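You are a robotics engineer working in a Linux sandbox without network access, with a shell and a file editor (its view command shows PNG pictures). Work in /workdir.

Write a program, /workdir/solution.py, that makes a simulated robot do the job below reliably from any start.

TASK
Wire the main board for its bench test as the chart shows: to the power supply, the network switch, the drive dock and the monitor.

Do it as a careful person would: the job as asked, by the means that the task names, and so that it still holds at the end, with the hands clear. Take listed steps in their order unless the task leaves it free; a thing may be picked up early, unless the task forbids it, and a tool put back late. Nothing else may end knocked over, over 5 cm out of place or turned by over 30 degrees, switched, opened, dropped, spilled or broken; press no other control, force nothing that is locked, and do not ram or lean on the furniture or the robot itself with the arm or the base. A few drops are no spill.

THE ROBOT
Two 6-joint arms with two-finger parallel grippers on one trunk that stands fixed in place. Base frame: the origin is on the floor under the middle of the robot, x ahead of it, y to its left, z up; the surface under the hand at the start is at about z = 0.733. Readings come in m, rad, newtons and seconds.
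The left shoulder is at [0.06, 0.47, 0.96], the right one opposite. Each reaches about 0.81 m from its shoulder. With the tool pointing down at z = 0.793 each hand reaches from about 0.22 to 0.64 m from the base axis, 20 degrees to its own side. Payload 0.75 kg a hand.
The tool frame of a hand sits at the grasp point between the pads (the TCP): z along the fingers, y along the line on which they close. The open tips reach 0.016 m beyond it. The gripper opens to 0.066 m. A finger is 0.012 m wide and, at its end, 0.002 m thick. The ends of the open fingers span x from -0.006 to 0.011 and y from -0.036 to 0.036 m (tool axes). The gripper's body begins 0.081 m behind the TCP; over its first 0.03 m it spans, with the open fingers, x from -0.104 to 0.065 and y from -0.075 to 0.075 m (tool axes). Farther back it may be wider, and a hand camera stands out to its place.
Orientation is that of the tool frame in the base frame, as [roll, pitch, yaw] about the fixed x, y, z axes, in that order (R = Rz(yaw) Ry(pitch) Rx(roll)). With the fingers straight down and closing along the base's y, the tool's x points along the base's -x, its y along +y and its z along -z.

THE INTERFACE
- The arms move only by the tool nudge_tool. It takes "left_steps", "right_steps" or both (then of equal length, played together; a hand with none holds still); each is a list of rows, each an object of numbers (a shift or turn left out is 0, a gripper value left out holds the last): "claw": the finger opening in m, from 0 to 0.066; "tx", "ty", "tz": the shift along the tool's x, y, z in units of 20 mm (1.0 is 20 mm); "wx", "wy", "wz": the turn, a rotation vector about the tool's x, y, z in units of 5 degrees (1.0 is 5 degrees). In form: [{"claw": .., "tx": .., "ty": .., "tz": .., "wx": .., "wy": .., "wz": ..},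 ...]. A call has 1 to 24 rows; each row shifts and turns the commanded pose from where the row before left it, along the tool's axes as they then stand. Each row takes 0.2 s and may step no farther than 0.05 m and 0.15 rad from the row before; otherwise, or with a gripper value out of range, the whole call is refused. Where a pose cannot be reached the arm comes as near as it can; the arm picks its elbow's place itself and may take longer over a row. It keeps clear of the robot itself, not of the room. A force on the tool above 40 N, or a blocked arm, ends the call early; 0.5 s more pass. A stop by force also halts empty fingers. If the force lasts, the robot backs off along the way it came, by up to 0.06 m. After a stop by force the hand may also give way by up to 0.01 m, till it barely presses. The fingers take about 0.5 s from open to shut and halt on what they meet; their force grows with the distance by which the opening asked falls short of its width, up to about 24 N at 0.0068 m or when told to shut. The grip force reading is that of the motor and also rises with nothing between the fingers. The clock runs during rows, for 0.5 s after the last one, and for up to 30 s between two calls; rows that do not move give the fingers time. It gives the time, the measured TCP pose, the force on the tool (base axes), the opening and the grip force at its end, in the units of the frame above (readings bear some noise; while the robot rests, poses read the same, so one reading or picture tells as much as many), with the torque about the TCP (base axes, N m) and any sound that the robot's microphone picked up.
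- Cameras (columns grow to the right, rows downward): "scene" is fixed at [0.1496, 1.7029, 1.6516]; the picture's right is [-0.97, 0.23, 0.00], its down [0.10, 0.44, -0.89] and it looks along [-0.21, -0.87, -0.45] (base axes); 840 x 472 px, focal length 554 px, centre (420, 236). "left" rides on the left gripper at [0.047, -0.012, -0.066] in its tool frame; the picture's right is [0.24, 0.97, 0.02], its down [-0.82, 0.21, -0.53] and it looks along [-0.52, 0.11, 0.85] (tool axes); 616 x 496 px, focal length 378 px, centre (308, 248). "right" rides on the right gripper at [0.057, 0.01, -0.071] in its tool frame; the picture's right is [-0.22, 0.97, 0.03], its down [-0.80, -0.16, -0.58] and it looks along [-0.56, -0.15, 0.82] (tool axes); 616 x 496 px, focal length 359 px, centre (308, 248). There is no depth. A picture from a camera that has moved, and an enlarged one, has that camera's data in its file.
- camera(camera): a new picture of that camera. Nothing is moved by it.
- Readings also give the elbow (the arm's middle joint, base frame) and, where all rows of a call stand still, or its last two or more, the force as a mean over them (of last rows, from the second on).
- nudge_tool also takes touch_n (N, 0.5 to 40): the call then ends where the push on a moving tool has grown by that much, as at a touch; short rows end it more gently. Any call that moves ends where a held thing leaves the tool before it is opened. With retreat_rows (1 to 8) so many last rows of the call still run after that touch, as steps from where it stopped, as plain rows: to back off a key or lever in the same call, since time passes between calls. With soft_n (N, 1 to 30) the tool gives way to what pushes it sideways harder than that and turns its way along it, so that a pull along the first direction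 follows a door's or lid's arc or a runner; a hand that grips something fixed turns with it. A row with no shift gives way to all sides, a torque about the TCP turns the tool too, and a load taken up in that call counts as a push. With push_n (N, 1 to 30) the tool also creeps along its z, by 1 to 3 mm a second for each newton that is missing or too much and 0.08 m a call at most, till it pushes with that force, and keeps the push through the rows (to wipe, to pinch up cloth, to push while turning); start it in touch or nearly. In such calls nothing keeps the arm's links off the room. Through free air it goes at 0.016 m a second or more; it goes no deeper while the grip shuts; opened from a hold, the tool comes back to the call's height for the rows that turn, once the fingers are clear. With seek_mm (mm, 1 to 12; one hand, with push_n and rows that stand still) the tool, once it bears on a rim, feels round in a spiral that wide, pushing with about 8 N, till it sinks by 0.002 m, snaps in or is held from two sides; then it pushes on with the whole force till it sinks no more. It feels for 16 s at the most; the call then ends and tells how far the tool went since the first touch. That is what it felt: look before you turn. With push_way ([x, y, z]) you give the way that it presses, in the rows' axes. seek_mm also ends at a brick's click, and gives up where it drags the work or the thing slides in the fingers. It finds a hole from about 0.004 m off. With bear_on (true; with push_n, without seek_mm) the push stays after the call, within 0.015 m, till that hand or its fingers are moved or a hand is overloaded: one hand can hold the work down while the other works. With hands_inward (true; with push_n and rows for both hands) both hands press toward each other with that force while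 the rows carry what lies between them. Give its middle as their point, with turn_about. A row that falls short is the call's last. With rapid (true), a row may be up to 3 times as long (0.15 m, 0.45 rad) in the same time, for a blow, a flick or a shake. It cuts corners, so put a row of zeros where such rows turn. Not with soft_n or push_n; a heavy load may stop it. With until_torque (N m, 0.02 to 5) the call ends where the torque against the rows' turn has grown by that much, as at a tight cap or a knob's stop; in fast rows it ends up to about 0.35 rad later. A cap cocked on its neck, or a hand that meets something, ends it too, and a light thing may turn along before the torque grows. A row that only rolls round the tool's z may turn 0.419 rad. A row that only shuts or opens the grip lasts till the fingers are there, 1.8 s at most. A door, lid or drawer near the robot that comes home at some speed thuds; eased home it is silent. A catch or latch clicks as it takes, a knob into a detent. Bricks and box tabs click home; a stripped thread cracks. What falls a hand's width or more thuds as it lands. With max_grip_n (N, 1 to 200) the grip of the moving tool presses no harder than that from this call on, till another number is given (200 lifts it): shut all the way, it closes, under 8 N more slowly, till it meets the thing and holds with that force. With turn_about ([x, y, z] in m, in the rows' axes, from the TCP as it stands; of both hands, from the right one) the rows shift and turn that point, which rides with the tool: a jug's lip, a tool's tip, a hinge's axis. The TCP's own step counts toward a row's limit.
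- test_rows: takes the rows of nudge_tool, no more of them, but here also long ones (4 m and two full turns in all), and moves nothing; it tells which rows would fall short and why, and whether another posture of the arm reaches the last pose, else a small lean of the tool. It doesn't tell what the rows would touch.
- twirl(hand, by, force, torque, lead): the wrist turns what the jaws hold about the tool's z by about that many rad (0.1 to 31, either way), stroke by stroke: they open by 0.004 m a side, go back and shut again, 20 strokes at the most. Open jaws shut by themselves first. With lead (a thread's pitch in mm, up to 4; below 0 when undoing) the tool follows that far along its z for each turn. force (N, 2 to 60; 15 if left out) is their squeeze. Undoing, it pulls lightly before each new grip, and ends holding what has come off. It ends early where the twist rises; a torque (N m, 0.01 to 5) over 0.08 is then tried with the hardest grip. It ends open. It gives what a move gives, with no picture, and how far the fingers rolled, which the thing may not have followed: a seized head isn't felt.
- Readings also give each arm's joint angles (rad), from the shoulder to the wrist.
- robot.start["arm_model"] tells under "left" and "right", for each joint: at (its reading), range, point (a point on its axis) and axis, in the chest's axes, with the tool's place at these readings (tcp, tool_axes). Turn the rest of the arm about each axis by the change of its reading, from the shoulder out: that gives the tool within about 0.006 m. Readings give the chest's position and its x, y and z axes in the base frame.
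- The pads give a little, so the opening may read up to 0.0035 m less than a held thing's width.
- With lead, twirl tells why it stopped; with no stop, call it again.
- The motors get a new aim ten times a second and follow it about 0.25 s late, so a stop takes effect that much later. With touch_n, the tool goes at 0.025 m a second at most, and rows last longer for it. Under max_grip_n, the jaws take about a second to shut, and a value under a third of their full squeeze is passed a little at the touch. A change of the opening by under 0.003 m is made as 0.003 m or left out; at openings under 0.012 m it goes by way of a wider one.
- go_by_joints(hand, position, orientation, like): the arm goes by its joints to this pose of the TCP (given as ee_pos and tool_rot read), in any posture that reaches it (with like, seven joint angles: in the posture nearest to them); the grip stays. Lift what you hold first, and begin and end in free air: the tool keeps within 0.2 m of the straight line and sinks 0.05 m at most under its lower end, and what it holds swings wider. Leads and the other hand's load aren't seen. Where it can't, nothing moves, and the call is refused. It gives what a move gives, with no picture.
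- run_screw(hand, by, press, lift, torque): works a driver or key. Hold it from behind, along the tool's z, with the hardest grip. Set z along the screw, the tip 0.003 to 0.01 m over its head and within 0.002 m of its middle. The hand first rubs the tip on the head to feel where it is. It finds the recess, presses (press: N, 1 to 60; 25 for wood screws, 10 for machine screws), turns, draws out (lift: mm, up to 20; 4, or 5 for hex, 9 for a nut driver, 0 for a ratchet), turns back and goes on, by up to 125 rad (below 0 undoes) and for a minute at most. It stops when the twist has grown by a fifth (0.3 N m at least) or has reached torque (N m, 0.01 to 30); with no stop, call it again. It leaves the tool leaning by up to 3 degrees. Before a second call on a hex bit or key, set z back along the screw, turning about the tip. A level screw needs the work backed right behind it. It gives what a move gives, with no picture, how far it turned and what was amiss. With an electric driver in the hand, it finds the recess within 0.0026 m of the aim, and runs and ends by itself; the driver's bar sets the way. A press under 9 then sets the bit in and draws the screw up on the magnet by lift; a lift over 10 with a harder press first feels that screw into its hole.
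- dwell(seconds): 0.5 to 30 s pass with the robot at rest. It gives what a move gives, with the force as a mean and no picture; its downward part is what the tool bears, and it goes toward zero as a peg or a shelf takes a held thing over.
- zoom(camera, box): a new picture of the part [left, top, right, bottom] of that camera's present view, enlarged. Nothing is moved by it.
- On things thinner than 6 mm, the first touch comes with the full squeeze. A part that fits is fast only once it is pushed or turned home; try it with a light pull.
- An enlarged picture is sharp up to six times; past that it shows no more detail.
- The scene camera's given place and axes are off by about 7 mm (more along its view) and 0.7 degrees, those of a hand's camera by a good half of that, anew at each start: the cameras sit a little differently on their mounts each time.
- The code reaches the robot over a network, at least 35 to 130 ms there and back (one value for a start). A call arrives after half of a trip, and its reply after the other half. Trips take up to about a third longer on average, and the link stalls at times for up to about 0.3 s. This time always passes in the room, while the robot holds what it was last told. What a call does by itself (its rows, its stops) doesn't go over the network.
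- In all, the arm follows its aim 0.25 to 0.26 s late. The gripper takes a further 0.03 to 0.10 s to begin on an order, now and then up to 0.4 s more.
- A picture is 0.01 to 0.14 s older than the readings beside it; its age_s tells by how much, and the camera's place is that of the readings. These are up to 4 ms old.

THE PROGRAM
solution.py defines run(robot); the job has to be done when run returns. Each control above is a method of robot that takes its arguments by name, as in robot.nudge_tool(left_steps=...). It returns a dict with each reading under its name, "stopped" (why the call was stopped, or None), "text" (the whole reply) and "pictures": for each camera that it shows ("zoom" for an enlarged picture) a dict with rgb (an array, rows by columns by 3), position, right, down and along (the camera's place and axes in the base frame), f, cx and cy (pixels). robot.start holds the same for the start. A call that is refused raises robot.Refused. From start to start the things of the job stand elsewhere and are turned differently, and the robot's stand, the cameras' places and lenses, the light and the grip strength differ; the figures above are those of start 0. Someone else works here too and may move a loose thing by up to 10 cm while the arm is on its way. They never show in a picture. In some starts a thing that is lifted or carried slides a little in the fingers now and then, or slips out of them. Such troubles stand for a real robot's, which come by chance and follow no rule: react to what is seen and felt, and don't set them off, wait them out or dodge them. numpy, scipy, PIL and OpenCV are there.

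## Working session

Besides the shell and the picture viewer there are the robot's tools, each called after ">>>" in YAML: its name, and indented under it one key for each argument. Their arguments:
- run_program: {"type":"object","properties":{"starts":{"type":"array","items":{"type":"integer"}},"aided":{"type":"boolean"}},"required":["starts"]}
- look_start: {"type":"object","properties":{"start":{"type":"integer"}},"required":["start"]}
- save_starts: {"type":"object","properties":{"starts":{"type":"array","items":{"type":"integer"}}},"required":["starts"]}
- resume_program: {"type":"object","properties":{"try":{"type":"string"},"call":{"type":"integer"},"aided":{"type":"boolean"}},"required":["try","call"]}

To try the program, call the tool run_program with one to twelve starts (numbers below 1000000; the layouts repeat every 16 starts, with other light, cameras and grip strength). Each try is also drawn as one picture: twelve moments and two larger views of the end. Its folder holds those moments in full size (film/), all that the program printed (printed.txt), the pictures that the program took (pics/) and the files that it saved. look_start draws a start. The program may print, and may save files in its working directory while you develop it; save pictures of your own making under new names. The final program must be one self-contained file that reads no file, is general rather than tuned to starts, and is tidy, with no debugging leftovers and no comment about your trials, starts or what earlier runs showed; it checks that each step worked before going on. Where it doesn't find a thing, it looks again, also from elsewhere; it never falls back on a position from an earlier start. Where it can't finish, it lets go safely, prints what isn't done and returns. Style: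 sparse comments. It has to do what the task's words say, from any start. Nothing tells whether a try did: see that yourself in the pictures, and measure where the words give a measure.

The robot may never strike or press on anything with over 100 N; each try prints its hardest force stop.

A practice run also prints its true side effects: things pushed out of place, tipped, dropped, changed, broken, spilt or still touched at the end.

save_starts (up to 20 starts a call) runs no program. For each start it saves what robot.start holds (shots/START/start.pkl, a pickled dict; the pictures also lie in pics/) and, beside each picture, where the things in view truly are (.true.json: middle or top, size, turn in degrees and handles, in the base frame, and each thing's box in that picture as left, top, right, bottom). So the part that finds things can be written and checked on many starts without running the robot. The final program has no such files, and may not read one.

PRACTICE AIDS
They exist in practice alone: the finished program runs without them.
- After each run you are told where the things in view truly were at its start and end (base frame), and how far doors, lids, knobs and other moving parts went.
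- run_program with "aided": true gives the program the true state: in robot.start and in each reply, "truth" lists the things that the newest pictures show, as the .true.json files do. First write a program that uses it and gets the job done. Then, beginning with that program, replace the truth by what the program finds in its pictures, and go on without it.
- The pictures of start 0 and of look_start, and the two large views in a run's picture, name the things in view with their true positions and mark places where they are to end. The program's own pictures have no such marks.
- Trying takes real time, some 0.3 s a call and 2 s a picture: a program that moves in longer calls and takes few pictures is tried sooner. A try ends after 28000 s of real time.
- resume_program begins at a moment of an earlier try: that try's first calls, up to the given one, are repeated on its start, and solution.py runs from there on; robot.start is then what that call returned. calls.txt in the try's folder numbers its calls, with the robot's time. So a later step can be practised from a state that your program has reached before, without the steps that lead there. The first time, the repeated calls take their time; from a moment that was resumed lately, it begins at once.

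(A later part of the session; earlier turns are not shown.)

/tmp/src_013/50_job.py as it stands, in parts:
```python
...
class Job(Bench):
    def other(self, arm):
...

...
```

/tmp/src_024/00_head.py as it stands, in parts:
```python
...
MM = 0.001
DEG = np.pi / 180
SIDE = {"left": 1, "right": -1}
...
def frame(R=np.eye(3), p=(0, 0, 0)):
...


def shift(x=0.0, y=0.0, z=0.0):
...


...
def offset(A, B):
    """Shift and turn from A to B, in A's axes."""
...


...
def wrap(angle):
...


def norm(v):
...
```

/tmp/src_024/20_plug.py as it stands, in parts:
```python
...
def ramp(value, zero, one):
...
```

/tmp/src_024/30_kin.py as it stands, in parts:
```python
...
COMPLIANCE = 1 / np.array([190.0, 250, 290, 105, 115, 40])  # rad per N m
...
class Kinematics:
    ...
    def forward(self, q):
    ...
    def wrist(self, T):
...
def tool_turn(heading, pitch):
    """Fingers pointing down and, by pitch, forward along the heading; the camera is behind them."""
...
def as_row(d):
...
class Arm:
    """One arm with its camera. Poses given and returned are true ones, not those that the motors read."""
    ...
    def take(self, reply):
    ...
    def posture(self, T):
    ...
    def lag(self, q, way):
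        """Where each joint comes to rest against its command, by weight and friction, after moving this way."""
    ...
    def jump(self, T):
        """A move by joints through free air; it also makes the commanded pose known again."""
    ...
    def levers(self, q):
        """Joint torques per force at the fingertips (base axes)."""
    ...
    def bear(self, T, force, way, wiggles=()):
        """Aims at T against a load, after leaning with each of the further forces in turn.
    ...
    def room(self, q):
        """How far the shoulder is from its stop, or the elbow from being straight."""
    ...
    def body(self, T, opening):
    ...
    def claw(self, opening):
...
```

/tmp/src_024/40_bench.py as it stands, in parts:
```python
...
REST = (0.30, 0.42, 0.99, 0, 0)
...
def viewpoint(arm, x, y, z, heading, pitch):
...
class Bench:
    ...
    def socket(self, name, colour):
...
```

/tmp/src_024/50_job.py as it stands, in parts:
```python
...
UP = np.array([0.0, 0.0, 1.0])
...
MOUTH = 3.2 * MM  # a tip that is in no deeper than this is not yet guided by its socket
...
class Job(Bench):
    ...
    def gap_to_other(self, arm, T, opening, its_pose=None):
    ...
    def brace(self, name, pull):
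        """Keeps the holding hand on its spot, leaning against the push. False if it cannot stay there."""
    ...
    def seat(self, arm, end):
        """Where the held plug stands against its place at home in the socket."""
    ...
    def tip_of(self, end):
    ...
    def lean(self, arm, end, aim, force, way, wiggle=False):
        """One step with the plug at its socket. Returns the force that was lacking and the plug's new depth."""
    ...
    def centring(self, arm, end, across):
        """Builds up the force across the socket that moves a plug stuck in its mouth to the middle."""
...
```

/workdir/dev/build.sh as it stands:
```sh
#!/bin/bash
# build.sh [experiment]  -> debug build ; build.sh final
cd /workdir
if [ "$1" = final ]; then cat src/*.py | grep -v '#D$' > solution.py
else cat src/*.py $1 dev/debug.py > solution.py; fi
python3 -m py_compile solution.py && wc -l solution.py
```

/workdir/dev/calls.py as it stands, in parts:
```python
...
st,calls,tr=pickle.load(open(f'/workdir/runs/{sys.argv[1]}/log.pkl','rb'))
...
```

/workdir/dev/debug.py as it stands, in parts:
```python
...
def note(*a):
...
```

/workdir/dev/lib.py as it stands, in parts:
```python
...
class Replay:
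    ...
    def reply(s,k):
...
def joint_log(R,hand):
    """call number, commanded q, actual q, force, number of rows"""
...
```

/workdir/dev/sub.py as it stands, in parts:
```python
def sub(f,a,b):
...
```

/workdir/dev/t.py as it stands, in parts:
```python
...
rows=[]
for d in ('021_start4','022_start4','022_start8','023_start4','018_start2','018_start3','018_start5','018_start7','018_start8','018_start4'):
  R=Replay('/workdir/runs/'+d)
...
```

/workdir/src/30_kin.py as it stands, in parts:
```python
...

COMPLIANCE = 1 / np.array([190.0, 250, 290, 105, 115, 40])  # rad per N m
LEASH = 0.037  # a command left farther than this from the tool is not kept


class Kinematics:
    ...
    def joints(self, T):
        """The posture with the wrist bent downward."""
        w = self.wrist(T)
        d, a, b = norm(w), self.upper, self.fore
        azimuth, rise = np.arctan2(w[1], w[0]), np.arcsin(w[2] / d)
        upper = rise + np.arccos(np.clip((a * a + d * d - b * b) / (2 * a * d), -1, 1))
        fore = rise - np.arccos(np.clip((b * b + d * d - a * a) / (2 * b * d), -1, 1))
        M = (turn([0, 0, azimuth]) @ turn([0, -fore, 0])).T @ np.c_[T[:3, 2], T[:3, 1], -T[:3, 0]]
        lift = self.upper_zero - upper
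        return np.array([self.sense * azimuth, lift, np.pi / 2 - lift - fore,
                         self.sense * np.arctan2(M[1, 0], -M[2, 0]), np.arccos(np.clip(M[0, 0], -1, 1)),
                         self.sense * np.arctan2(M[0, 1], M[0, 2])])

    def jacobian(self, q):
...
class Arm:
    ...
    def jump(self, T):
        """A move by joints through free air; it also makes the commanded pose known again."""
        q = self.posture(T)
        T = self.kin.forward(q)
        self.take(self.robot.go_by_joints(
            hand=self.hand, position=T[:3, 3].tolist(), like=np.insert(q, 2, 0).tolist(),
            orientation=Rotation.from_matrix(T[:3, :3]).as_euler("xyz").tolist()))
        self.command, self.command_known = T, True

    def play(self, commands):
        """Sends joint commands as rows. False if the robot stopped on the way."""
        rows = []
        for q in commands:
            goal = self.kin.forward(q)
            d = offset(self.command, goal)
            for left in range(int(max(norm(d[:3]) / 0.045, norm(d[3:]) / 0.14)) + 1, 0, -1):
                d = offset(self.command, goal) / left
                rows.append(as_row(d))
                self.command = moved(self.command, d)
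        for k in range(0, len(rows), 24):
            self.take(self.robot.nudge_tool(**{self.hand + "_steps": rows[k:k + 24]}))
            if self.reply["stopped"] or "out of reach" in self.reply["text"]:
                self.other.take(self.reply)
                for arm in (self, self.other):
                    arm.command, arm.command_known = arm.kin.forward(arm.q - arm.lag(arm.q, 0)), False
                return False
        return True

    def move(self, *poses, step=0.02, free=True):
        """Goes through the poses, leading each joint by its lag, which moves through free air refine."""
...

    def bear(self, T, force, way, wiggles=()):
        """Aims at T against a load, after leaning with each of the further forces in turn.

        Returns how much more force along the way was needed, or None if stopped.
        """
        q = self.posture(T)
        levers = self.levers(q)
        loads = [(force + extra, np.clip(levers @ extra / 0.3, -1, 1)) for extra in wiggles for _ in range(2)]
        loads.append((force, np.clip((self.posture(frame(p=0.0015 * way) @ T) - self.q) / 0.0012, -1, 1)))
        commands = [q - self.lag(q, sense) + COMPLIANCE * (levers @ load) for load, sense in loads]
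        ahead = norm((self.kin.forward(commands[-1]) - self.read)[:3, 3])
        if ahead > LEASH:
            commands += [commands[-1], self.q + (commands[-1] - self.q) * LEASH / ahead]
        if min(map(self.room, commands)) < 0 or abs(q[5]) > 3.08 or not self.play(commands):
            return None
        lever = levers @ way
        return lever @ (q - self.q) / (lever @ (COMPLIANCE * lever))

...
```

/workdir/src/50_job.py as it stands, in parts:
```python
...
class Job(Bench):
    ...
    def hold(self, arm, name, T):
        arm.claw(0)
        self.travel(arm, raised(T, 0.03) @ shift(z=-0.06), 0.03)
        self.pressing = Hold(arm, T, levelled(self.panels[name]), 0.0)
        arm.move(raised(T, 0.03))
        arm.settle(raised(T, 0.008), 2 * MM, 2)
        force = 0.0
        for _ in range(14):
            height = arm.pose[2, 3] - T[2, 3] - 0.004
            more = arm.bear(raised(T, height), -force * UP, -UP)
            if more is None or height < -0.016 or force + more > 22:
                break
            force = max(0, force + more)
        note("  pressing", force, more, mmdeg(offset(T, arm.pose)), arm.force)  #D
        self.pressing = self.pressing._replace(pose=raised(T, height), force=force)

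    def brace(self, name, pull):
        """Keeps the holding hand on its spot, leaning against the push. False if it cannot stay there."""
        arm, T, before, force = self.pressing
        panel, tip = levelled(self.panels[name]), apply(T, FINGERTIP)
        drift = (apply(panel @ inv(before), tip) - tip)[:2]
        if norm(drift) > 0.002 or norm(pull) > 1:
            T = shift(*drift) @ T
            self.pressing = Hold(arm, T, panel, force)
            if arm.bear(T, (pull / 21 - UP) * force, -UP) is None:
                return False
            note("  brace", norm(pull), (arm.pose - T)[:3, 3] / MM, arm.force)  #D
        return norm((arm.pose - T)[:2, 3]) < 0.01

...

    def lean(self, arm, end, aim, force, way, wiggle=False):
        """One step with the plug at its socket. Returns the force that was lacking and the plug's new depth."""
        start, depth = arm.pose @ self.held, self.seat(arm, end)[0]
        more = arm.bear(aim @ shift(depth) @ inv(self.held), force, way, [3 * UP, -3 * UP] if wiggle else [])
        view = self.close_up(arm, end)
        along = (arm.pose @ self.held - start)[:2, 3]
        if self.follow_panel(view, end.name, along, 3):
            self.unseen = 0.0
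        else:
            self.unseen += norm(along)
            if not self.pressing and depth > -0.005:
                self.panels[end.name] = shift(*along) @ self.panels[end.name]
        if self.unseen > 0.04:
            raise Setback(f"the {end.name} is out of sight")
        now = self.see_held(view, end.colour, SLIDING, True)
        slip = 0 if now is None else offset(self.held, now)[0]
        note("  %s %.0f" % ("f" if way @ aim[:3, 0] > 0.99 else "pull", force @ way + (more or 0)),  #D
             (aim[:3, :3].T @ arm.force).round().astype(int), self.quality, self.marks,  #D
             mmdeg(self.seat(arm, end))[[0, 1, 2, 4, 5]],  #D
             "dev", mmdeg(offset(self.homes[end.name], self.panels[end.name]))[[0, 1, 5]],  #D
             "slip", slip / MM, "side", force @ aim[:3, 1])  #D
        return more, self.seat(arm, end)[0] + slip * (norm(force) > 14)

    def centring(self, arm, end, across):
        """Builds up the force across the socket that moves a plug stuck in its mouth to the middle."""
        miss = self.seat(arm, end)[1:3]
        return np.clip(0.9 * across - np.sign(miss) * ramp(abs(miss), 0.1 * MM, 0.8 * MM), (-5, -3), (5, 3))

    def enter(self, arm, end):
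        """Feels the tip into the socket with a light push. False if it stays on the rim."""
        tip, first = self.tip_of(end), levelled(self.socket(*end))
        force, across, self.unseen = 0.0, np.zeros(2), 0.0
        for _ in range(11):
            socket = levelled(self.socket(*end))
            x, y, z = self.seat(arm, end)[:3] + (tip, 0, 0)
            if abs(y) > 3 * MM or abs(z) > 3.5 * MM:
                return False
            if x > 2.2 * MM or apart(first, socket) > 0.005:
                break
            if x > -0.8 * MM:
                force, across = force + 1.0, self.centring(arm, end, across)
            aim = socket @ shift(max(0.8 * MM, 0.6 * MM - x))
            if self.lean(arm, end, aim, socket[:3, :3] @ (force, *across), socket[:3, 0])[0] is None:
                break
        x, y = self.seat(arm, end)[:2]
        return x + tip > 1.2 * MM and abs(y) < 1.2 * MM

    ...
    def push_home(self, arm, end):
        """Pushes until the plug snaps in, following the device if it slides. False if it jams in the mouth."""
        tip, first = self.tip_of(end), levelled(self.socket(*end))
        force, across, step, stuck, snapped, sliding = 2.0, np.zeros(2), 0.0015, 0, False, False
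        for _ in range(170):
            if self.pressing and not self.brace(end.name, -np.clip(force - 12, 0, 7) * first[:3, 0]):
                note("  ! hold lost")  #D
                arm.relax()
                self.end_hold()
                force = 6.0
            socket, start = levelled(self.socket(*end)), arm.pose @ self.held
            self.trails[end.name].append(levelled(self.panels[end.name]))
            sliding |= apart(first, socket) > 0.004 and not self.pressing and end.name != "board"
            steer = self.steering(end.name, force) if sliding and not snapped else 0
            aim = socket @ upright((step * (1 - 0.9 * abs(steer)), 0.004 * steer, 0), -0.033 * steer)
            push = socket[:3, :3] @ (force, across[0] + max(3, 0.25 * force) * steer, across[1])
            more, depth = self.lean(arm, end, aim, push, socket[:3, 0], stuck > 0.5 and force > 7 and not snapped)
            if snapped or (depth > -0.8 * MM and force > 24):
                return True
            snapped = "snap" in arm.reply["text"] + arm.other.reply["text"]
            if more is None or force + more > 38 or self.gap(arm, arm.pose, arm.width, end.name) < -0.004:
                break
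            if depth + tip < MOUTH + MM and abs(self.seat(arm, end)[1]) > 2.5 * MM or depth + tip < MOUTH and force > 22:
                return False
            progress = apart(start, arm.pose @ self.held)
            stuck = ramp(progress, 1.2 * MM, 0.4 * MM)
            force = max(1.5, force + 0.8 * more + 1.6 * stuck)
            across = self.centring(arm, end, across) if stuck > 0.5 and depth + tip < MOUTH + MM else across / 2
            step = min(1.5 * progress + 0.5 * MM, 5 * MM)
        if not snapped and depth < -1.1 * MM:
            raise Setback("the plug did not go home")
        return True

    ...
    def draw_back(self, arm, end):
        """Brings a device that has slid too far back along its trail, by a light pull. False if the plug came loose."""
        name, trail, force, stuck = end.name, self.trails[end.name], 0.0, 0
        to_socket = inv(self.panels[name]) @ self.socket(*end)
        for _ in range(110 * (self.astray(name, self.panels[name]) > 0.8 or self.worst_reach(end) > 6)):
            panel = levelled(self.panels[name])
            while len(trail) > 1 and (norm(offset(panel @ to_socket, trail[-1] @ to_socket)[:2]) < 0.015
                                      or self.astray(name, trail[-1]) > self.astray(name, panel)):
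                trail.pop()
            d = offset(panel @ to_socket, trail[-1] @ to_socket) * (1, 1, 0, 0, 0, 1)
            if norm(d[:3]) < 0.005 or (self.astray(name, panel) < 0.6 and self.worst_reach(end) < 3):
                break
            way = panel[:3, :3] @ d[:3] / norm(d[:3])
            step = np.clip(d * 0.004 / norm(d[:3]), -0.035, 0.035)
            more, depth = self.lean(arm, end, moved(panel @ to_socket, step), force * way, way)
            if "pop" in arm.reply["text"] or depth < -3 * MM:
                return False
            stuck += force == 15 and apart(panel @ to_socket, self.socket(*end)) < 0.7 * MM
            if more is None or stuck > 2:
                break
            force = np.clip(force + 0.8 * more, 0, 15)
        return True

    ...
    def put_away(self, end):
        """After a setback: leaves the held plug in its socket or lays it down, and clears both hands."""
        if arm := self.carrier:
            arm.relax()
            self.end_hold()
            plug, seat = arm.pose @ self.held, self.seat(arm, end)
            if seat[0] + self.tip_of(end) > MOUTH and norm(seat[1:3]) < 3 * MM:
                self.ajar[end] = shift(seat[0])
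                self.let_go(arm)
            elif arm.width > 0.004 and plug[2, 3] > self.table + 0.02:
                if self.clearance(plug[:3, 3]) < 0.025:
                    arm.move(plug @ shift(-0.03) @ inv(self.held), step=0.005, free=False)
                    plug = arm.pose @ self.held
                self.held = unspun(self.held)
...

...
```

```bash
cd /workdir/dev && sed -i "s/'021_start4',//; s/'023_start4',//" t.py && python3 t.py | sed 's/_start/_/; s/\. / /g' | awk 'NR%3==0 || $1>46'
```

```text
34 018_4 r 953 [-41  -9 -31 -12   0.] loss [ 3  2 -2  3  4.] 0
36 018_7 r 2656 [-27 -15 -44  -9 -31.] loss [ 2 -2 -8 -3 11.] 0
37 018_5 l 897 [ 4 37 30  1  2.] loss [ -0  -3  10   6 -16.] 0
38 018_3 l 198 [-42 -14 -48 -16 -18.] loss [-3 -2  2  1 -0.] 0
39 018_5 l 1266 [  6  36  34 -11  -1.] loss [-3 -6 -1 10 -2.] 0
41 018_5 l 1210 [ 5 36 35 -6 14.] loss [ 2 -1  3  2 -3.] 1
42 018_4 l 1500 [-51 -13 -31 -13  -3.] loss [ 2 -5  8 17 -2.] 1
42 018_4 l 167 [ 0 36 33 -1  9.] loss [ 3 -4  5 -2 -4.] 2
43 018_5 l 1074 [  2  42  35 -17   3.] loss [-4 -1  3  9  1.] 2
44 018_7 r 2601 [-50 -24 -12 -26 -46.] loss [ 0  1 -2  0  1.] 3
44 018_2 r 192 [  6  46  23 -26  19.] loss [ 0  3  3  8 -5.] 2
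45 018_8 l 298 [-57 -17 -21 -24 -29.] loss [-3 -1  7 -6 -3.] 3
46 018_3 r 478 [  0  42  31 -20  10.] loss [-0  2 -7 -4  5.] 2
47 018_8 l 218 [-55 -25 -38 -36 -38.] loss [ 1  1 -4 -4  5.] 3
47 018_5 r 267 [-1 48 21 11 22.] loss [  1  -8  10   2 -12.] 2
47 018_2 l 870 [-53 -12 -51  16  -8.] loss [ 0 -5  4 -6 -5.] 4
47 018_2 r 454 [-39 -32 -35 -21 -50.] loss [ 1 -2 -1  1 -1.] 4
47 018_2 r 101 [  7  50  23 -21  21.] loss [ 7  3 -6 -3  2.] 2
47 018_4 l 1606 [  2  45  32  -5 -11.] loss [-1 -2 -2  6 -1.] 2
47 018_7 l 2552 [ 6 51 23 -9 12.] loss [ 1 -3  8 10 -8.] 3
47 022_4 l 104 [-44 -52 -10 -22 -16.] loss [ 3  1  0  0 -2.] 2
48 018_7 l 3232 [-69 -19 -19 -40 -44.] loss [ -2 -46  -2  -8   5.] 5
49 018_3 r 1307 [-60 -14 -49 -25 -25.] loss [-0 -1 -0 -3 -2.] 4
49 018_8 l 484 [-52 -16 -44  26 -24.] loss [ 0 -3  1  2 -1.] 4
49 018_7 l 3999 [ 5 42 47  3 -5.] loss [-3  5 -6 17  3.] 3
49 018_7 l 3083 [ 6 48 39  3 -3.] loss [ 3 -8  2 10  2.] 2
50 018_7 r 1543 [-1 48 36 -4 14.] loss [-0  4  3 13  2.] 3
50 018_8 r 82 [ -0  48  29 -26   0.] loss [-1 -1  6 13  1.] 1
51 018_7 l 1655 [-62 -20 -36 -37 -44.] loss [  2 -40 -14  -6   8.] 4
51 022_4 l 1252 [ 2 45 29  9 26.] loss [-1 -5  7  6 -5.] 3
52 018_8 r 445 [-0 45 28 12 25.] loss [  0  -2 -10   7   6.] 3
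52 018_7 l 2447 [  9  49  41 -12  -0.] loss [-5  4  2 -2  3.] 3
53 018_5 l 320 [-60 -19 -48  15 -18.] loss [-0 -8  5  8 -2.] 5
53 018_7 l 3889 [ 8 52 40 -1 -4.] loss [  6  10 -12  -1  -1.] 3
54 022_4 l 217 [  6  45  43 -13  12.] loss [-1 -1 -3 -1 -3.] 8
56 018_2 r 1003 [-72 -26 -22 -33 -20.] loss [ 2  1  5 -9  6.] 9
57 018_2 l 227 [-56 -37 -34 -37 -21.] loss [ 1  2 -1 -0  7.] 6
57 022_8 l 151 [-67 -16 -49 -37 -24.] loss [33  5 10 11 10.] 6
59 022_4 l 522 [-74 -23 -28 -25  15.] loss [  2  -5   9 -42   4.] 7
60 022_4 r 518 [26 58 36 -5 34.] loss [ 0  0 -8  1  7.] 11
60 022_8 r 126 [  3  60  27 -41   2.] loss [ -8 -27   5  16  -2.] 11
64 018_7 r 1409 [-41 -56 -55 -14 -47.] loss [ 2  4 -4 -2  4.] 8
64 018_7 r 141 [-69 -51 -20 -26 -12.] loss [ 4  4 -8 -2  1.] 11
66 018_7 r 3128 [-85 -34 -11 -35 -36.] loss [ -1  -6  14   6 -12.] 9
67 018_7 r 3936 [-84 -47  -2 -38 -29.] loss [ 0 -4  2 -4 -4.] 10
68 022_4 r 327 [-72 -56 -19 -27 -41.] loss [ 3 -3 -2 -6  2.] 9
69 018_2 l 144 [-80 -50 -26 -28 -16.] loss [-0 -0 -2 -5 -1.] 9
71 018_7 r 4042 [-90 -61  13 -34 -39.] loss [ 0 -2 -2 -2  0.] 8
72 018_7 r 2496 [-77 -57  -7 -44 -56.] loss [-2  2  3 -1 -5.] 8
```

```bash
cd /workdir/dev && cat > t.py <<'EOF'
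import pickle,glob,re,collections
C=collections.defaultdict(list)
for d in sorted(glob.glob('/workdir/runs/01[3-9]*')+glob.glob('/workdir/runs/02[0-4]*')):
    try: st,calls,tr=pickle.load(open(d+'/log.pkl','rb'))
    except Exception: continue
    for k,(n,kw,r) in enumerate(calls):
        t=r.get('text','')
        for m in set(re.findall(r'\(row \d+: ([^;]*);',t)): C[m].append(d[-11:].replace('start','').strip('/s')+':%d'%(k+1))
        if r.get('stopped'): C[re.sub(r'[\d]+|left|right','',r['stopped'])[:70]].append(d[-11:].replace('start','').strip('/s')+':%d'%(k+1))
for m,v in C.items(): print(m,len(v),v[-12:])
EOF
python3 t.py
```

```text
stopped in row  ( hand): the force on the tool passed its limit at  N  24 ['023_4:31', '023_4:32', '023_4:34', '023_4:35', '023_4:36', '023_4:37', '023_4:38', '023_4:40', '023_4:41', '024_34:493', '024_34:499', '024_39:828']
the arm would meet the robot's body 9 ['018_3:976', '018_3:977', '018_3:978', '018_3:1553', '018_3:1554', '018_3:1555', '018_3:1611', '018_3:1612', '018_3:1613']
stopped in row  ( hand): the held thing  the tool; the commanded pose  1 ['018_3:1203']
joint 2 at its end (1 is at the shoulder) 3 ['024_32:717', '024_32:718', '024_32:719']
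```

```bash
cd /workdir/dev && cat > t.py <<'EOF'
exec(open('lib.py').read())
rows=[]
for d in ('022_start4','022_start8','018_start2','018_start3','018_start5','018_start7','018_start8','018_start4','024_start33','024_start34','024_start37','024_start39'):
    R=Replay('/workdir/runs/'+d); J=Job(R); logs={a.hand:joint_log(R,a.hand)[1] for a in J.arms}
    for a in J.arms:
        last=-99
        for k,qc,q,F,n,M in logs[a.hand]:
            r=R.calls[k-1][2]; fail='robot\'s body' in r['text']
            if norm((a.kin.forward(qc)-a.kin.forward(q))[:3,3])<.03: continue
            o=[x for x in logs[a.other.hand] if x[0]<k]
            if not o: continue
            a.take(r); a.other.take(r)
            g=[J.gap_to_other(a,a.kin.forward(x),a.width,a.other.kin.forward(y))/MM for x,y in ((qc,a.other.q),(qc,o[-1][1]),(q,a.other.q))]
            if min(g)<45 and k>last+5 or fail and k>last+5: rows.append((min(g[:2]),d,a.hand[0],k,np.round(g),fail))
            if fail: last=k
seen=set()
for r in sorted(rows,key=lambda r:r[0]):
    key=(r[1],r[3]//60,r[5])
    if key in seen: continue
    seen.add(key)
    if len(seen)<16 or r[5]: print(*r[1:])
EOF
python3 t.py
```

```text
024_start37 r 1084 [27.  4. 15.] False
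018_start3 r 294 [18.  5. 22.] False
024_start37 r 1078 [28.  6. 16.] False
024_start39 l 79 [ 8.  6. 18.] False
018_start7 r 151 [ 6. 17.  4.] False
018_start7 l 1562 [15.  6. 35.] False
018_start5 r 771 [30.  7. 13.] False
018_start7 l 81 [ 7. 11. 21.] False
018_start7 r 3108 [25.  7. 25.] False
024_start39 l 128 [10.  7. 25.] False
024_start39 l 1014 [27.  8. 31.] False
018_start3 r 306 [27.  8. 24.] False
024_start39 l 788 [21.  8. 29.] False
024_start37 r 114 [20.  9. 22.] False
018_start5 l 116 [33.  9. 22.] False
018_start3 l 977 [200. 200. 200.] True
018_start3 l 1554 [200. 200. 200.] True
018_start3 l 1612 [200. 200. 200.] True
```

```bash
cd /workdir/dev && python3 calls.py 018_start3 974 977 200 | cut -c1-220; python3 calls.py 018_start3 1552 1553 200 | cut -c1-220; python3 calls.py 018_start3 1610 1611 200 | cut -c1-220; cat > t.py <<'EOF'
exec(open('lib.py').read())
np.set_printoptions(precision=3)
for d,ks in (('018_start3',(975,976,1553,1611)),('025_start0',(77,78))):
    R=Replay('/workdir/runs/'+d); arm=Arm(R,'left')
    for k in ks:
        arm.take(R.calls[k-1][2]); b=arm.body(arm.read,arm.width)
        print(k,arm.read[:3,3],arm.q,'wrist',arm.kin.wrist(arm.read)+arm.kin.shoulder,'min x',b[b[:,0].argmin()], 'nearest',b[np.linalg.norm(b[:,:2],axis=1).argmin()])
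print(R.start['arm_model'].keys(), R.start.keys())
EOF
python3 t.py
```

```text
975 nudge l 20 [ 75 -40 112]  [253 281 824] [-2  3  3] w10.9 left joints allow a turn about the tool's z of: [5.061, -0.873]
976 nudge l 11 [28  3 43]  [252 281 803] [1 0 3] w10.9 left hand out of reach, approached as far as the arm can: row 6 (row 6: the arm would meet the robot's body; short by 0.005 m and 0.0 rad) | left joints allow a turn
977 nudge l 11 [23  4 38]  [252 281 803] [0 0 2] w10.9 left hand out of reach, approached as far as the arm can: row 1 (row 1: the arm would meet the robot's body; short by 0.007 m and 0.017 rad) | left joints allow a tu
1553 nudge l 7 [ 1  2 17]  [253 310 776] [0 1 1] w27.5 left hand out of reach, approached as far as the arm can: row 1 (row 1: the arm would meet the robot's body; short by 0.006 m and 0.017 rad) | left joints allow a tu
1611 nudge l 7 [ 0  2 17]  [253 310 777] [1 0 1] w27.9 left hand out of reach, approached as far as the arm can: row 1 (row 1: the arm would meet the robot's body; short by 0.008 m and 0.017 rad) | left joints allow a tu
975 [0.253 0.281 0.824] [ 1.077 -0.005  2.641 -1.147  0.46   2.081] wrist [0.156 0.291 0.998] min x [0.104 0.262 1.005] nearest [0.179 0.212 0.904]
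976 [0.252 0.281 0.803] [ 1.083  0.089  2.652 -1.355  0.427  2.306] wrist [0.155 0.291 0.977] min x [0.102 0.262 0.984] nearest [0.177 0.212 0.883]
1553 [0.253 0.31  0.776] [ 0.549  0.136  2.744  2.11   0.209 -2.569] wrist [0.211 0.378 0.96 ] min x [0.156 0.325 0.861] nearest [0.183 0.28  0.86 ]
1611 [0.253 0.31  0.777] [ 0.553  0.133  2.747  2.128  0.205 -2.578] wrist [0.21  0.377 0.96 ] min x [0.155 0.325 0.861] nearest [0.183 0.28  0.86 ]
77 [0.27  0.02  0.748] [ 1.201  0.766  1.492 -0.225  0.831  1.347] wrist [0.234 0.02  0.945] min x [ 0.188 -0.012  0.967] nearest [0.188 0.009 0.967]
78 [0.27  0.02  0.748] [ 1.201  0.765  1.493 -0.225  0.829  1.347] wrist [0.234 0.02  0.945] min x [ 0.188 -0.012  0.967] nearest [0.188 0.01  0.967]
dict_keys(['left', 'right']) dict_keys(['stopped', 'text', 'time', 'left_ee_pos', 'left_tool_rot', 'left_force', 'left_wrist_torque', 'left_gripper_width', 'left_gripper_force', 'left_joint angles', 'left_elbow', 'right_ee_pos', 'right_tool_rot', 'right_force', 'right_wrist_torque', 'right_gripper_width', 'right_gripper_force', 'right_joint angles', 'right_elbow', 'chest position', 'chest axes', 'truth', 'pictures', 'arm_model'])
```

View /workdir/start0/pics/000_scene.png

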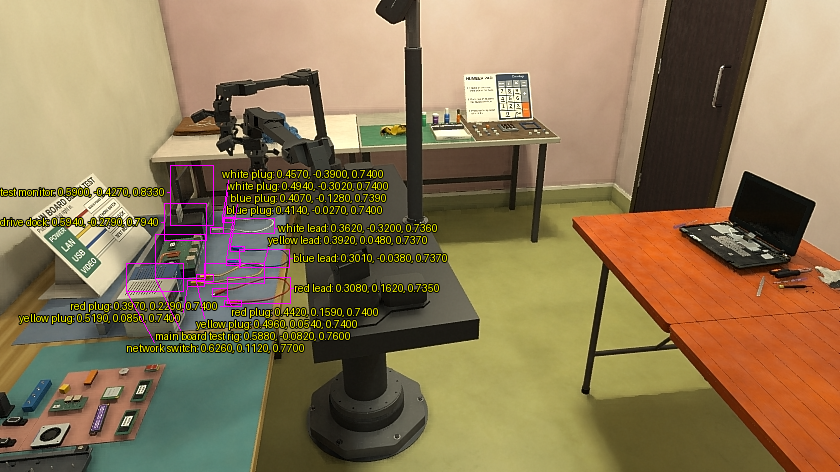

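```bash
cd /workdir && cat > dev/x2.py <<'EOF'

def run(robot):
    import re
    arms=[Arm(robot,h) for h in SIDE]; arms[0].other,arms[1].other=arms[::-1]
    arms[1].jump(viewpoint(arms[1],*REST))
    arm=arms[0]; arm.claw(0.025)
    for y,heading,pitch in ((0.1,0,-10),(0.1,0,0),(0.1,0,20),(0.1,0,40),(0.25,0,20),(0.1,-45,20),(0.1,-90,20)):
        arm.jump(frame(tool_turn(heading*DEG,pitch*DEG),(0.36,y,0.87))); out=[]
        for z in (0.72,0.75,0.78,0.81,0.84):
            T=arm.command; rows=[]
            for x in 0.36-0.008*np.arange(24):
                G=frame(T[:3,:3],(x,y,z)); rows.append(as_row(offset(T,G))); T=G
            t=robot.test_rows(left_steps=rows)['text']
            m=re.search(r'row (\d+)',t); k=int(m.group(1)) if m else 0
            out.append((z,round(0.36-0.008*(k-1),3),'body' in t))
        print(y,heading,pitch,out)
    print(t[:300])
EOF
dev/build.sh dev/x2.py
```

```text
1940 solution.py
```

>>> run_program:
  starts: [0]
  aided: true

```text
start 0: the program ran to its end; ended at 15 s after 44 calls; force stops 0; side effects: none; picture: runs/026_start0/film.png
truly, at the start (base frame, m): red lead middle [0.308, 0.162, 0.735]; red plug middle [0.397, 0.229, 0.74], turned -92.0 degrees; red plug middle [0.442, 0.159, 0.74], turned -63.0 degrees; yellow lead middle [0.392, 0.048, 0.737]; yellow plug middle [0.519, 0.085, 0.74], turned -100.0 degrees; yellow plug middle [0.496, 0.054, 0.74], turned -83.0 degrees; blue lead middle [0.301, -0.038, 0.737]; blue plug middle [0.414, -0.027, 0.74], turned -118.0 degrees; blue plug middle [0.407, -0.128, 0.739], turned -117.0 degrees; white lead middle [0.362, -0.32, 0.736]; white plug middle [0.494, -0.302, 0.74], turned -92.0 degrees; white plug middle [0.457, -0.39, 0.74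], turned -108.0 degrees; drive dock middle [0.594, -0.279, 0.794], turned -87.0 degrees; test monitor middle [0.59, -0.427, 0.833], turned -95.0 degrees; main board test rig middle [0.588, -0.082, 0.76], turned -90.0 degrees; network switch middle [0.626, 0.112, 0.77], turned -92.0 degrees
truly, at the end (base frame, m): red lead middle [0.308, 0.162, 0.735]; red plug middle [0.397, 0.229, 0.74], turned -92.0 degrees; red plug middle [0.442, 0.159, 0.74], turned -63.0 degrees; yellow lead middle [0.392, 0.048, 0.737]; yellow plug middle [0.519, 0.085, 0.74], turned -100.0 degrees; yellow plug middle [0.496, 0.054, 0.74], turned -83.0 degrees; blue lead middle [0.301, -0.038, 0.737]; blue plug middle [0.414, -0.027, 0.74], turned -118.0 degrees; blue plug middle [0.407, -0.128, 0.739], turned -117.0 degrees; white lead middle [0.362, -0.32, 0.736]; white plug middle [0.457, -0.39, 0.74], turned -108.0 degrees; network switch middle [0.626, 0.112, 0.77], turned -92.0 degrees; main board test rig middle [0.588, -0.082, 0.76], turned -90.0 degrees; bench power supply middle [0.592, 0.293, 0.796], turned -97.0 degrees; test monitor middle [0.59, -0.427, 0.833], turned -95.0 degrees; drive dock middle [0.594, -0.279, 0.794], turned -87.0 degrees
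0.1 0 -10 [(0.72, 0.224, True), (0.75, 0.216, True), (0.78, 0.192, True), (0.81, 0.184, True), (0.84, 0.184, True)]
0.1 0 0 [(0.72, 0.232, True), (0.75, 0.232, True), (0.78, 0.2, True), (0.81, 0.192, True), (0.84, 0.184, True)]
0.1 0 20 [(0.72, 0.264, True), (0.75, 0.264, True), (0.78, 0.256, True), (0.81, 0.2, True), (0.84, 0.184, True)]
0.1 0 40 [(0.72, 0.312, True), (0.75, 0.296, True), (0.78, 0.272, True), (0.81, 0.272, True), (0.84, 0.184, True)]
0.25 0 20 [(0.72, 0.264, True), (0.75, 0.264, True), (0.78, 0.256, True), (0.81, 0.2, True), (0.84, 0.184, True)]
0.1 -45 20 [(0.72, 0.256, True), (0.75, 0.256, True), (0.78, 0.24, True), (0.81, 0.216, True), (0.84, 0.192, True)]
0.1 -90 20 [(0.72, 0.248, True), (0.75, 0.248, True), (0.78, 0.208, True), (0.81, 0.208, True), (0.84, 0.192, True)]
left hand would fall short: row 22, 23, 24 (row 22: the arm would meet the robot's body; short by 0.006 m and 0.0 rad; no clear posture reaches the last pose from here)
```

```bash
cd /workdir && python3 dev/calls.py 024_start32 460 478 10 | cut -c1-60; grep -n "camera\|zoom" runs/024_start32/calls.txt | awk -F: '$1>460 && $1<480' | cut -c1-80; grep -n "camera\|zoom" runs/024_start35/calls.txt | awk -F: '$1>985 && $1<1002' | cut -c1-80
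```

```text
461 nudge r 1 [-18 -17   9]  [ 488 -122  788] [ 0  0 -4] w16
462 nudge r 2 [0 0 0] 0.0274 [ 488 -122  788] [-2 -2 -2] w27
463 nudge r 7 [-13   2 -75]  [ 478 -120  855] [ 4  2 -4] w27
464 nudge r 11 [ 199 -304 -114]  [ 290 -423  991] [5 2 0] w2
465 go_by r 0   [ 288 -422  990] [0 0 3] w27.4 
466 nudge l 17 [-227 -337   45]  [451  53 894] [-11  12  -2]
467 nudge l 2 [0 0 0] 0.066 [451  52 894] [-7  9 -2] w65.9 l
469 nudge l 12 [231 334 -53]  [291 416 990] [ 4 -1  2] w65.9
470 go_by l 0   [290 417 988] [-2  1  0] w65.9 
471 nudge r 17 [-207  368   48]  [452 -45 888] [-8 -9  0] w2
472 nudge r 2 [0 0 0] 0.066 [453 -44 890] [ -8 -10  -1] w65.
475 nudge r 13 [ 200 -367  -62]  [ 290 -421  992] [5 0 2] w6
476 go_by r 0   [ 289 -422  990] [ 1 -1  1] w65.9 
477 nudge l 17 [-309 -251   45]  [466  63 888] [-12  12  -2]
468:468 407.9 s camera
473:473 417.6 s camera
474:474 417.7 s zoom
478:478 426.0 s camera
993:993 929.0 s camera
997:997 936.9 s camera
998:998 937.0 s zoom
1000:1000 940.5 s camera
```

```bash
cd /workdir && rm -f v/a.png && python3 dev/pp.py 024 2 1 32:468,473 35:993,997
```

```text
(no output)
```

View /workdir/v/a.png

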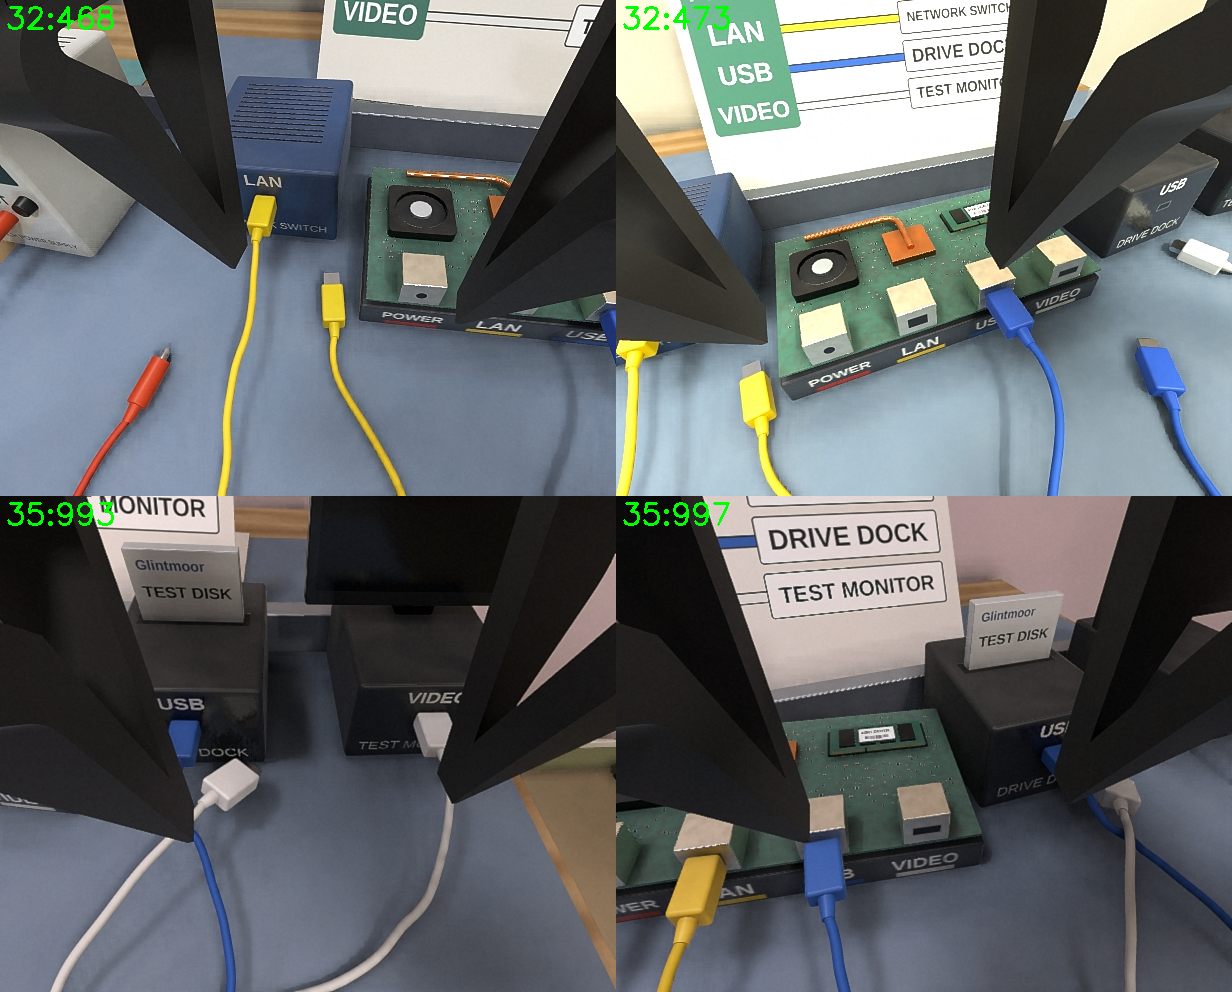

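```bash
cd /workdir/dev && cat ent.py | head -30; python3 ent.py 024 | cut -c1-170 | awk 'NR<=45'
```

```text
import sys,re,glob
TIP={'red':9,'yellow':13,'blue':9,'white':9}
for d in sorted(sum([glob.glob('/workdir/runs/'+a+'*') for a in sys.argv[1:]],[])):
    L=[' '.join(l.split()).replace('[ ','[').replace(' ]',']') for l in open(d+'/notes.txt')]
    s=1; seqs=[]; cur=None; ln=None
    for l in L:
        w=l.split()
        if len(w)<2: continue
        if w[1]=='survey': s=float(w[3])/100
        if w[1]=='=====': end=w[-2:]; cur=None; ln=None
        if w[1]=='plan': arm=w[2][0].upper()+w[6][:-3]
        g=[[float(x) for x in a.split()] for a in re.findall(r'\[([-\d. ]*)\]',l)]
        if w[1]=='line': ln=g[0]; cur=None
        if w[1]=='f' and ln:
            if cur is None: cur=[]; seqs.append((w[0],end,arm,ln,cur,TIP[end[1]]*s))
            cur.append((float(w[2]),g[1],g[2]))
    out=[]
    for k,end,arm,ln,cur,tip in seqs:
        n=next((i for i,c in enumerate(cur) if c[1][0]+tip>3.2),None)
        first=next((c for c in cur if c[1][0]+tip>-.8),cur[-1])
        if n is None or n>5:
            c=cur[n-1 if n else -1]
            print(d[-2:],k,end[1][0]+end[0][:2],arm,'line',ln[1:3],'rim',first[1][1:3],'FAIL' if n is None else 'in',n or len(cur),'%.0fN'%c[0],'x%.1f'%(c[1][0]+tip),c[1][1:])
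        else: out.append('%s%.1f,%.1f'%(end[1][0],*first[1][1:3]))
    print('   easy:',' '.join(out))
32 93 rsu L25 line [0.3, -0.8] rim [-0.4, -0.3] in 6 6N x2.6 [-0.4, -0.3, -0.1, -0.3]
32 160 wmo R20 line [-0.4, 0.4] rim [-0.3, 0.1] in 6 6N x3.1 [0.1, 0.1, 0.1, -0.1]
32 338 bbo R20 line [-0.5, -1.1] rim [0.1, -0.0] FAIL 11 11N x0.9 [0.8, -0.1, 0.0, 0.3]
32 369 bbo R20 line [-0.1, -0.5] rim [0.2, 0.0] in 18 12N x3.0 [0.3, 0.3, -0.4, -0.8]
32 794 bdo R20 line [-0.2, -0.1] rim [-0.2, 0.2] in 7 5N x2.8 [0.4, 0.1, -0.5, 0.4]
32 880 wbo R15 line [0.4, 0.7] rim [0.0, 0.2] in 10 7N x2.7 [0.2, 0.5, 0.3, -0.5]
32 1236 rbo L0 line [0.7, 0.5] rim [1.0, -1.7] in 11 6N x3.0 [-0.9, -0.4, 0.1, -0.4]
   easy: y0.7,0.2
33 69 ybo R35 line [-0.3, -0.5] rim [-0.8, -0.6] in 13 8N x3.0 [0.4, 0.5, 0.1, -0.2]
33 444 bbo R20 line [-0.5, 0.8] rim [1.0, -0.0] FAIL 11 10N x0.7 [0.7, 0.0, 0.1, 0.1]
33 471 bbo R20 line [0.2, -0.0] rim [1.1, 0.4] FAIL 11 11N x0.2 [1.3, 0.1, 0.1, 0.3]
33 498 bbo R20 line [0.5, 0.8] rim [1.2, 0.6] FAIL 11 10N x0.9 [0.5, 0.5, 0.1, 0.3]
33 529 bbo R20 line [0.1, 1.1] rim [1.4, 0.2] FAIL 11 9N x0.1 [1.2, -0.1, 0.0, 0.3]
33 560 bbo R20 line [-0.8, -0.1] rim [0.3, -0.4] FAIL 11 9N x0.8 [0.5, -0.0, -0.0, 0.1]
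33 643 bbo R20 line [-0.2, 0.6] rim [0.5, -0.0] FAIL 11 10N x0.8 [0.5, -0.1, 0.1, 0.1]
33 670 bbo R20 line [-0.7, 0.3] rim [0.4, 0.3] in 20 15N x2.6 [0.2, -0.3, -0.1, -1.0]
33 857 rbo L30 line [0.1, -0.6] rim [-0.3, -0.2] in 10 3N x2.9 [-0.4, -0.2, 0.2, -0.0]
33 975 rsu L30 line [-0.1, 0.2] rim [-0.7, -1.4] in 12 9N x2.6 [0.3, 0.8, 0.0, 0.7]
33 1213 wmo R20 line [-0.5, -0.1] rim [-0.1, 0.3] in 10 5N x3.0 [0.2, 0.3, -0.2, 0.3]
33 1312 bdo R20 line [-0.0, -0.1] rim [1.5, 0.4] in 10 7N x2.5 [0.3, 0.2, 0.4, 0.2]
33 1412 wbo R20 line [-0.3, 0.1] rim [0.6, 0.0] in 24 14N x3.2 [0.2, 0.4, -0.2, -1.5]
   easy: y-0.1,-0.2
34 98 ybo L25 line [-0.2, -0.9] rim [0.1, 0.5] in 6 3N x2.4 [-0.1, 0.2, 0.2, 0.3]
34 321 bbo R30 line [0.8, -0.3] rim [1.2, 0.5] FAIL 11 11N x0.3 [0.8, 0.2, 0.1, 0.2]
34 348 bbo R30 line [0.7, 0.2] rim [1.2, 0.3] in 20 21N x2.7 [0.1, -1.5, -0.2, 0.1]
34 402 bbo R30 line [-0.3, 0.2] rim [0.8, 0.9] in 20 19N x2.8 [0.8, 0.4, 0.0, -0.3]
34 574 bdo R20 line [-0.6, -0.3] rim [0.4, 0.3] in 15 12N x2.7 [0.4, 0.2, 0.2, -0.0]
34 780 rsu L25 line [-0.0, -0.4] rim [0.1, 0.0] in 7 5N x2.6 [0.1, 0.3, 0.2, -0.1]
34 1050 wmo R25 line [-0.0, -0.0] rim [0.5, 0.3] in 6 4N x2.4 [0.4, 0.2, 0.1, 0.0]
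   easy: y-0.0,-0.6
35 115 ybo L20 line [0.5, -0.4] rim [0.1, -0.2] in 8 7N x2.8 [-0.1, 0.1, -0.1, 0.3]
35 333 bbo R30 line [-0.0, -0.0] rim [0.6, -0.1] in 35 18N x3.1 [-0.4, -0.0, -0.2, 2.4]
35 527 wmo R20 line [-0.4, 0.3] rim [0.1, 0.2] in 10 7N x3.0 [0.3, 0.4, 0.2, 0.0]
35 647 rbo L20 line [-0.3, -1.1] rim [0.8, -1.8] in 8 5N x2.4 [-0.5, -0.5, 0.3, -0.2]
35 793 rsu L10 line [-0.0, -0.7] rim [-0.0, 0.0] in 7 3N x1.6 [0.1, -0.2, -0.2, -0.4]
35 940 bdo R20 line [0.3, -0.7] rim [0.0, 0.1] in 14 7N x2.8 [0.3, 0.0, 0.3, 0.4]
35 1183 rsu L30 line [0.2, -0.4] rim [-0.4, -0.2] in 10 5N x3.1 [-1.0, -0.5, 0.2, 0.6]
   easy: y-0.2,-0.2
37 88 ybo L20 line [-1.0, 0.3] rim [1.2, 0.9] in 8 7N x2.7 [-0.3, 0.1, 0.1, 0.0]
37 642 bbo R35 line [0.1, -0.3] rim [0.0, 1.5] in 20 19N x2.3 [0.2, 1.3, -0.0, 0.3]
37 905 bdo R25 line [-0.3, -0.7] rim [1.5, -0.5] in 10 6N x2.6 [0.2, -0.4, -0.0, 0.8]
37 994 wbo R20 line [0.1, -0.8] rim [1.1, 0.3] FAIL 11 10N x0.4 [0.6, 0.6, 0.1, 0.2]
37 1023 wbo R20 line [-0.3, -0.8] rim [3.1, -0.3] FAIL 1 1N x0.3 [3.1, -0.3, 0.0, 0.8]
37 1030 wbo R20 line [-0.4, -0.5] rim [0.2, -0.1] in 20 18N x2.7 [-0.1, -1.4, 0.2, 0.0]
   easy: y1.3,-1.4 r0.3,0.4 r-0.6,0.7 w-1.0,1.3
```

```bash
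cd /workdir/dev && cat sub.py && cat > e.py <<'EOF'
from sub import sub
sub(3,'''COMPLIANCE = 1 / np.array([190.0, 250, 290, 105, 115, 40])  # rad per N m
LEASH = 0.037  # a command left farther than this from the tool is not kept
''','''COMPLIANCE = 1 / np.array([75.0, 250, 280, 60, 115, 40])  # rad per N m
LEASH = 0.048  # how far the waist may be led ahead of the tool before the arm counts as blocked
''')
sub(3,'''        return np.array([self.sense * azimuth, lift, np.pi / 2 - lift - fore,
                         self.sense * np.arctan2(M[1, 0], -M[2, 0]), np.arccos(np.clip(M[0, 0], -1, 1)),
                         self.sense * np.arctan2(M[0, 1], M[0, 2])])
''','''        roll, twist = np.arctan2(M[1, 0], -M[2, 0]), np.arctan2(M[0, 1], M[0, 2])
        return np.array([self.sense * azimuth, lift, np.pi / 2 - lift - fore, self.sense * roll,
                         np.arccos(np.clip(M[0, 0], -1, 1)), self.sense * (wrap(roll + twist) - roll)])
''')
sub(3,'''            if self.reply["stopped"] or "out of reach" in self.reply["text"]:
                self.other.take(self.reply)
                for arm in (self, self.other):
                    arm.command, arm.command_known = arm.kin.forward(arm.q - arm.lag(arm.q, 0)), False
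                return False
        return True
''','''            if self.reply["stopped"] or "out of reach" in self.reply["text"]:
                self.other.take(self.reply)
                for arm in (self, self.other) if self.reply["stopped"] else (self,):
                    spring = COMPLIANCE * (arm.levers(arm.q) @ arm.force) * (not self.reply["stopped"])
                    arm.command, arm.command_known = arm.kin.forward(arm.q - arm.lag(arm.q, 0) - spring), False
                return False
        return True
''')
sub(3,'''    def bear(self, T, force, way, wiggles=()):
''','''    def bear(self, T, force, way, wiggles=(), onward=0.0015):
''')
sub(3,'''        loads.append((force, np.clip((self.posture(frame(p=0.0015 * way) @ T) - self.q) / 0.0012, -1, 1)))
        commands = [q - self.lag(q, sense) + COMPLIANCE * (levers @ load) for load, sense in loads]
        ahead = norm((self.kin.forward(commands[-1]) - self.read)[:3, 3])
        if ahead > LEASH:
            commands += [commands[-1], self.q + (commands[-1] - self.q) * LEASH / ahead]
''','''        loads.append((force, np.clip((self.posture(frame(p=onward * way) @ T) - self.q) / 0.0012, -1, 1)))
        commands = [q - self.lag(q, sense) + COMPLIANCE * (levers @ load) for load, sense in loads]
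''')
sub(3,'''        levers = self.levers(q)
        loads = [(force''','''        levers = self.levers(q)
        round_waist, most = levers[0] / norm(levers[0]), LEASH / COMPLIANCE[0] / max(norm(levers[0]), 0.5) ** 2
        force = force + round_waist * (np.clip(force @ round_waist, -most, most) - force @ round_waist)
        loads = [(force''')
sub(3,'''        q = self.posture(T)
        if self.room(q) < 0.03 or''','''        q, lens = self.posture(T), (T @ self.given_mount)[:3, 3] - self.kin.shoulder
        if lens[0] < 0.165 and lens[2] < -0.1:  # the camera would meet the robot's base plate
            return np.inf
        if self.room(q) < 0.03 or''')
# hold
sub(5,'''    def brace(self, name, pull):
        """Keeps the holding hand on its spot, leaning against the push. False if it cannot stay there."""''','''    def keep_holding(self, name):
        """Takes the holding hand along if the device has slid. False if it cannot stay on its spot."""''')
sub(5,'''        if norm(drift) > 0.002 or norm(pull) > 1:''','''        if norm(drift) > 0.002:''')
sub(5,'''(pull / 21 - UP) * force, -UP)''','''-force * UP, -UP)''')
sub(5,'''note("  brace", norm(pull), ''','''note("  brace", ''')
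sub(5,'''not self.brace(end.name, -np.clip(force - 12, 0, 7) * first[:3, 0]):''','''not self.keep_holding(end.name):''')
# entering
sub(5,'''    def lean(self, arm, end, aim, force, way, wiggle=False):''','''    def lean(self, arm, end, aim, force, way, **manner):''')
sub(5,'''force, way, [3 * UP, -3 * UP] if wiggle else [])''','''force, way, **manner)''')
sub(5,'''    def centring(self, arm, end, across):
        """Builds up the force across the socket that moves a plug stuck in its mouth to the middle."""
        miss = self.seat(arm, end)[1:3]
        return np.clip(0.9 * across - np.sign(miss) * ramp(abs(miss), 0.1 * MM, 0.8 * MM), (-5, -3), (5, 3))
''','''    def centring(self, arm, end, force, across):
        """Builds up the force across the socket that moves a plug stuck in its mouth to the middle."""
        miss, most = self.seat(arm, end)[1:3], np.array([min(4, 1 + 0.4 * force), 3])
        return np.clip(0.85 * across - 0.3 * most * np.sign(miss) * ramp(abs(miss), 0.1 * MM, 0.8 * MM), -most, most)
''')
sub(5,'''            if x > -0.8 * MM:
                force, across = force + 1.0, self.centring(arm, end, across)
            aim = socket @ shift(max(0.8 * MM, 0.6 * MM - x))
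            if self.lean(arm, end, aim, socket[:3, :3] @ (force, *across), socket[:3, 0])[0] is None:
                break
''','''            if x > -0.8 * MM:
                force, across = force + 0.8, self.centring(arm, end, force, across)
            onward = 1.5 * MM * (ramp(abs(y), 0.8 * MM, 0.3 * MM) if force > 1 else 1)
            aim, push = socket @ shift(max(onward / 2, 0.6 * MM - x)), socket[:3, :3] @ (force, *across)
            if self.lean(arm, end, aim, push, socket[:3, 0], onward=onward)[0] is None:
                break
''')
sub(5,'''across[0] + max(3, 0.25 * force) * steer, across[1])
            more, depth = self.lean(arm, end, aim, push, socket[:3, 0], stuck > 0.5 and force > 7 and not snapped)
''','''across[0] + (0.8 + 0.15 * force) * steer, across[1])
            wiggles = [3 * UP, -3 * UP] if stuck > 0.5 and force > 7 and not snapped else []
            more, depth = self.lean(arm, end, aim, push, socket[:3, 0], wiggles=wiggles)
''')
sub(5,'''            across = self.centring(arm, end, across) if stuck > 0.5 and depth + tip < MOUTH + MM else across / 2
''','''            across = self.centring(arm, end, force, across) if stuck > 0.5 and depth + tip < MOUTH + MM else across / 2
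''')
sub(5,'''depth + tip < MOUTH and force > 22:''','''depth + tip < MOUTH and force > 20:''')
sub(5,'''stuck += force == 15 and''','''stuck += force == 12 and''')
sub(5,'''force = np.clip(force + 0.8 * more, 0, 15)''','''force = np.clip(force + 0.8 * more, 0, 12)''')
sub(5,'''if seat[0] + self.tip_of(end) > MOUTH and norm(seat[1:3]) < 3 * MM:''','''if seat[0] + self.tip_of(end) > MOUTH and norm(seat[1:3]) < 8 * MM:''')
EOF
python3 e.py
```

```text
def sub(f,a,b):
    f='/workdir/src/'+{0:'00_head',1:'10_panel',2:'20_plug',3:'30_kin',4:'40_bench',5:'50_job'}[f]+'.py'
    s=open(f).read(); assert s.count(a)==1,(f,a,s.count(a)); open(f,'w').write(s.replace(a,b))
```

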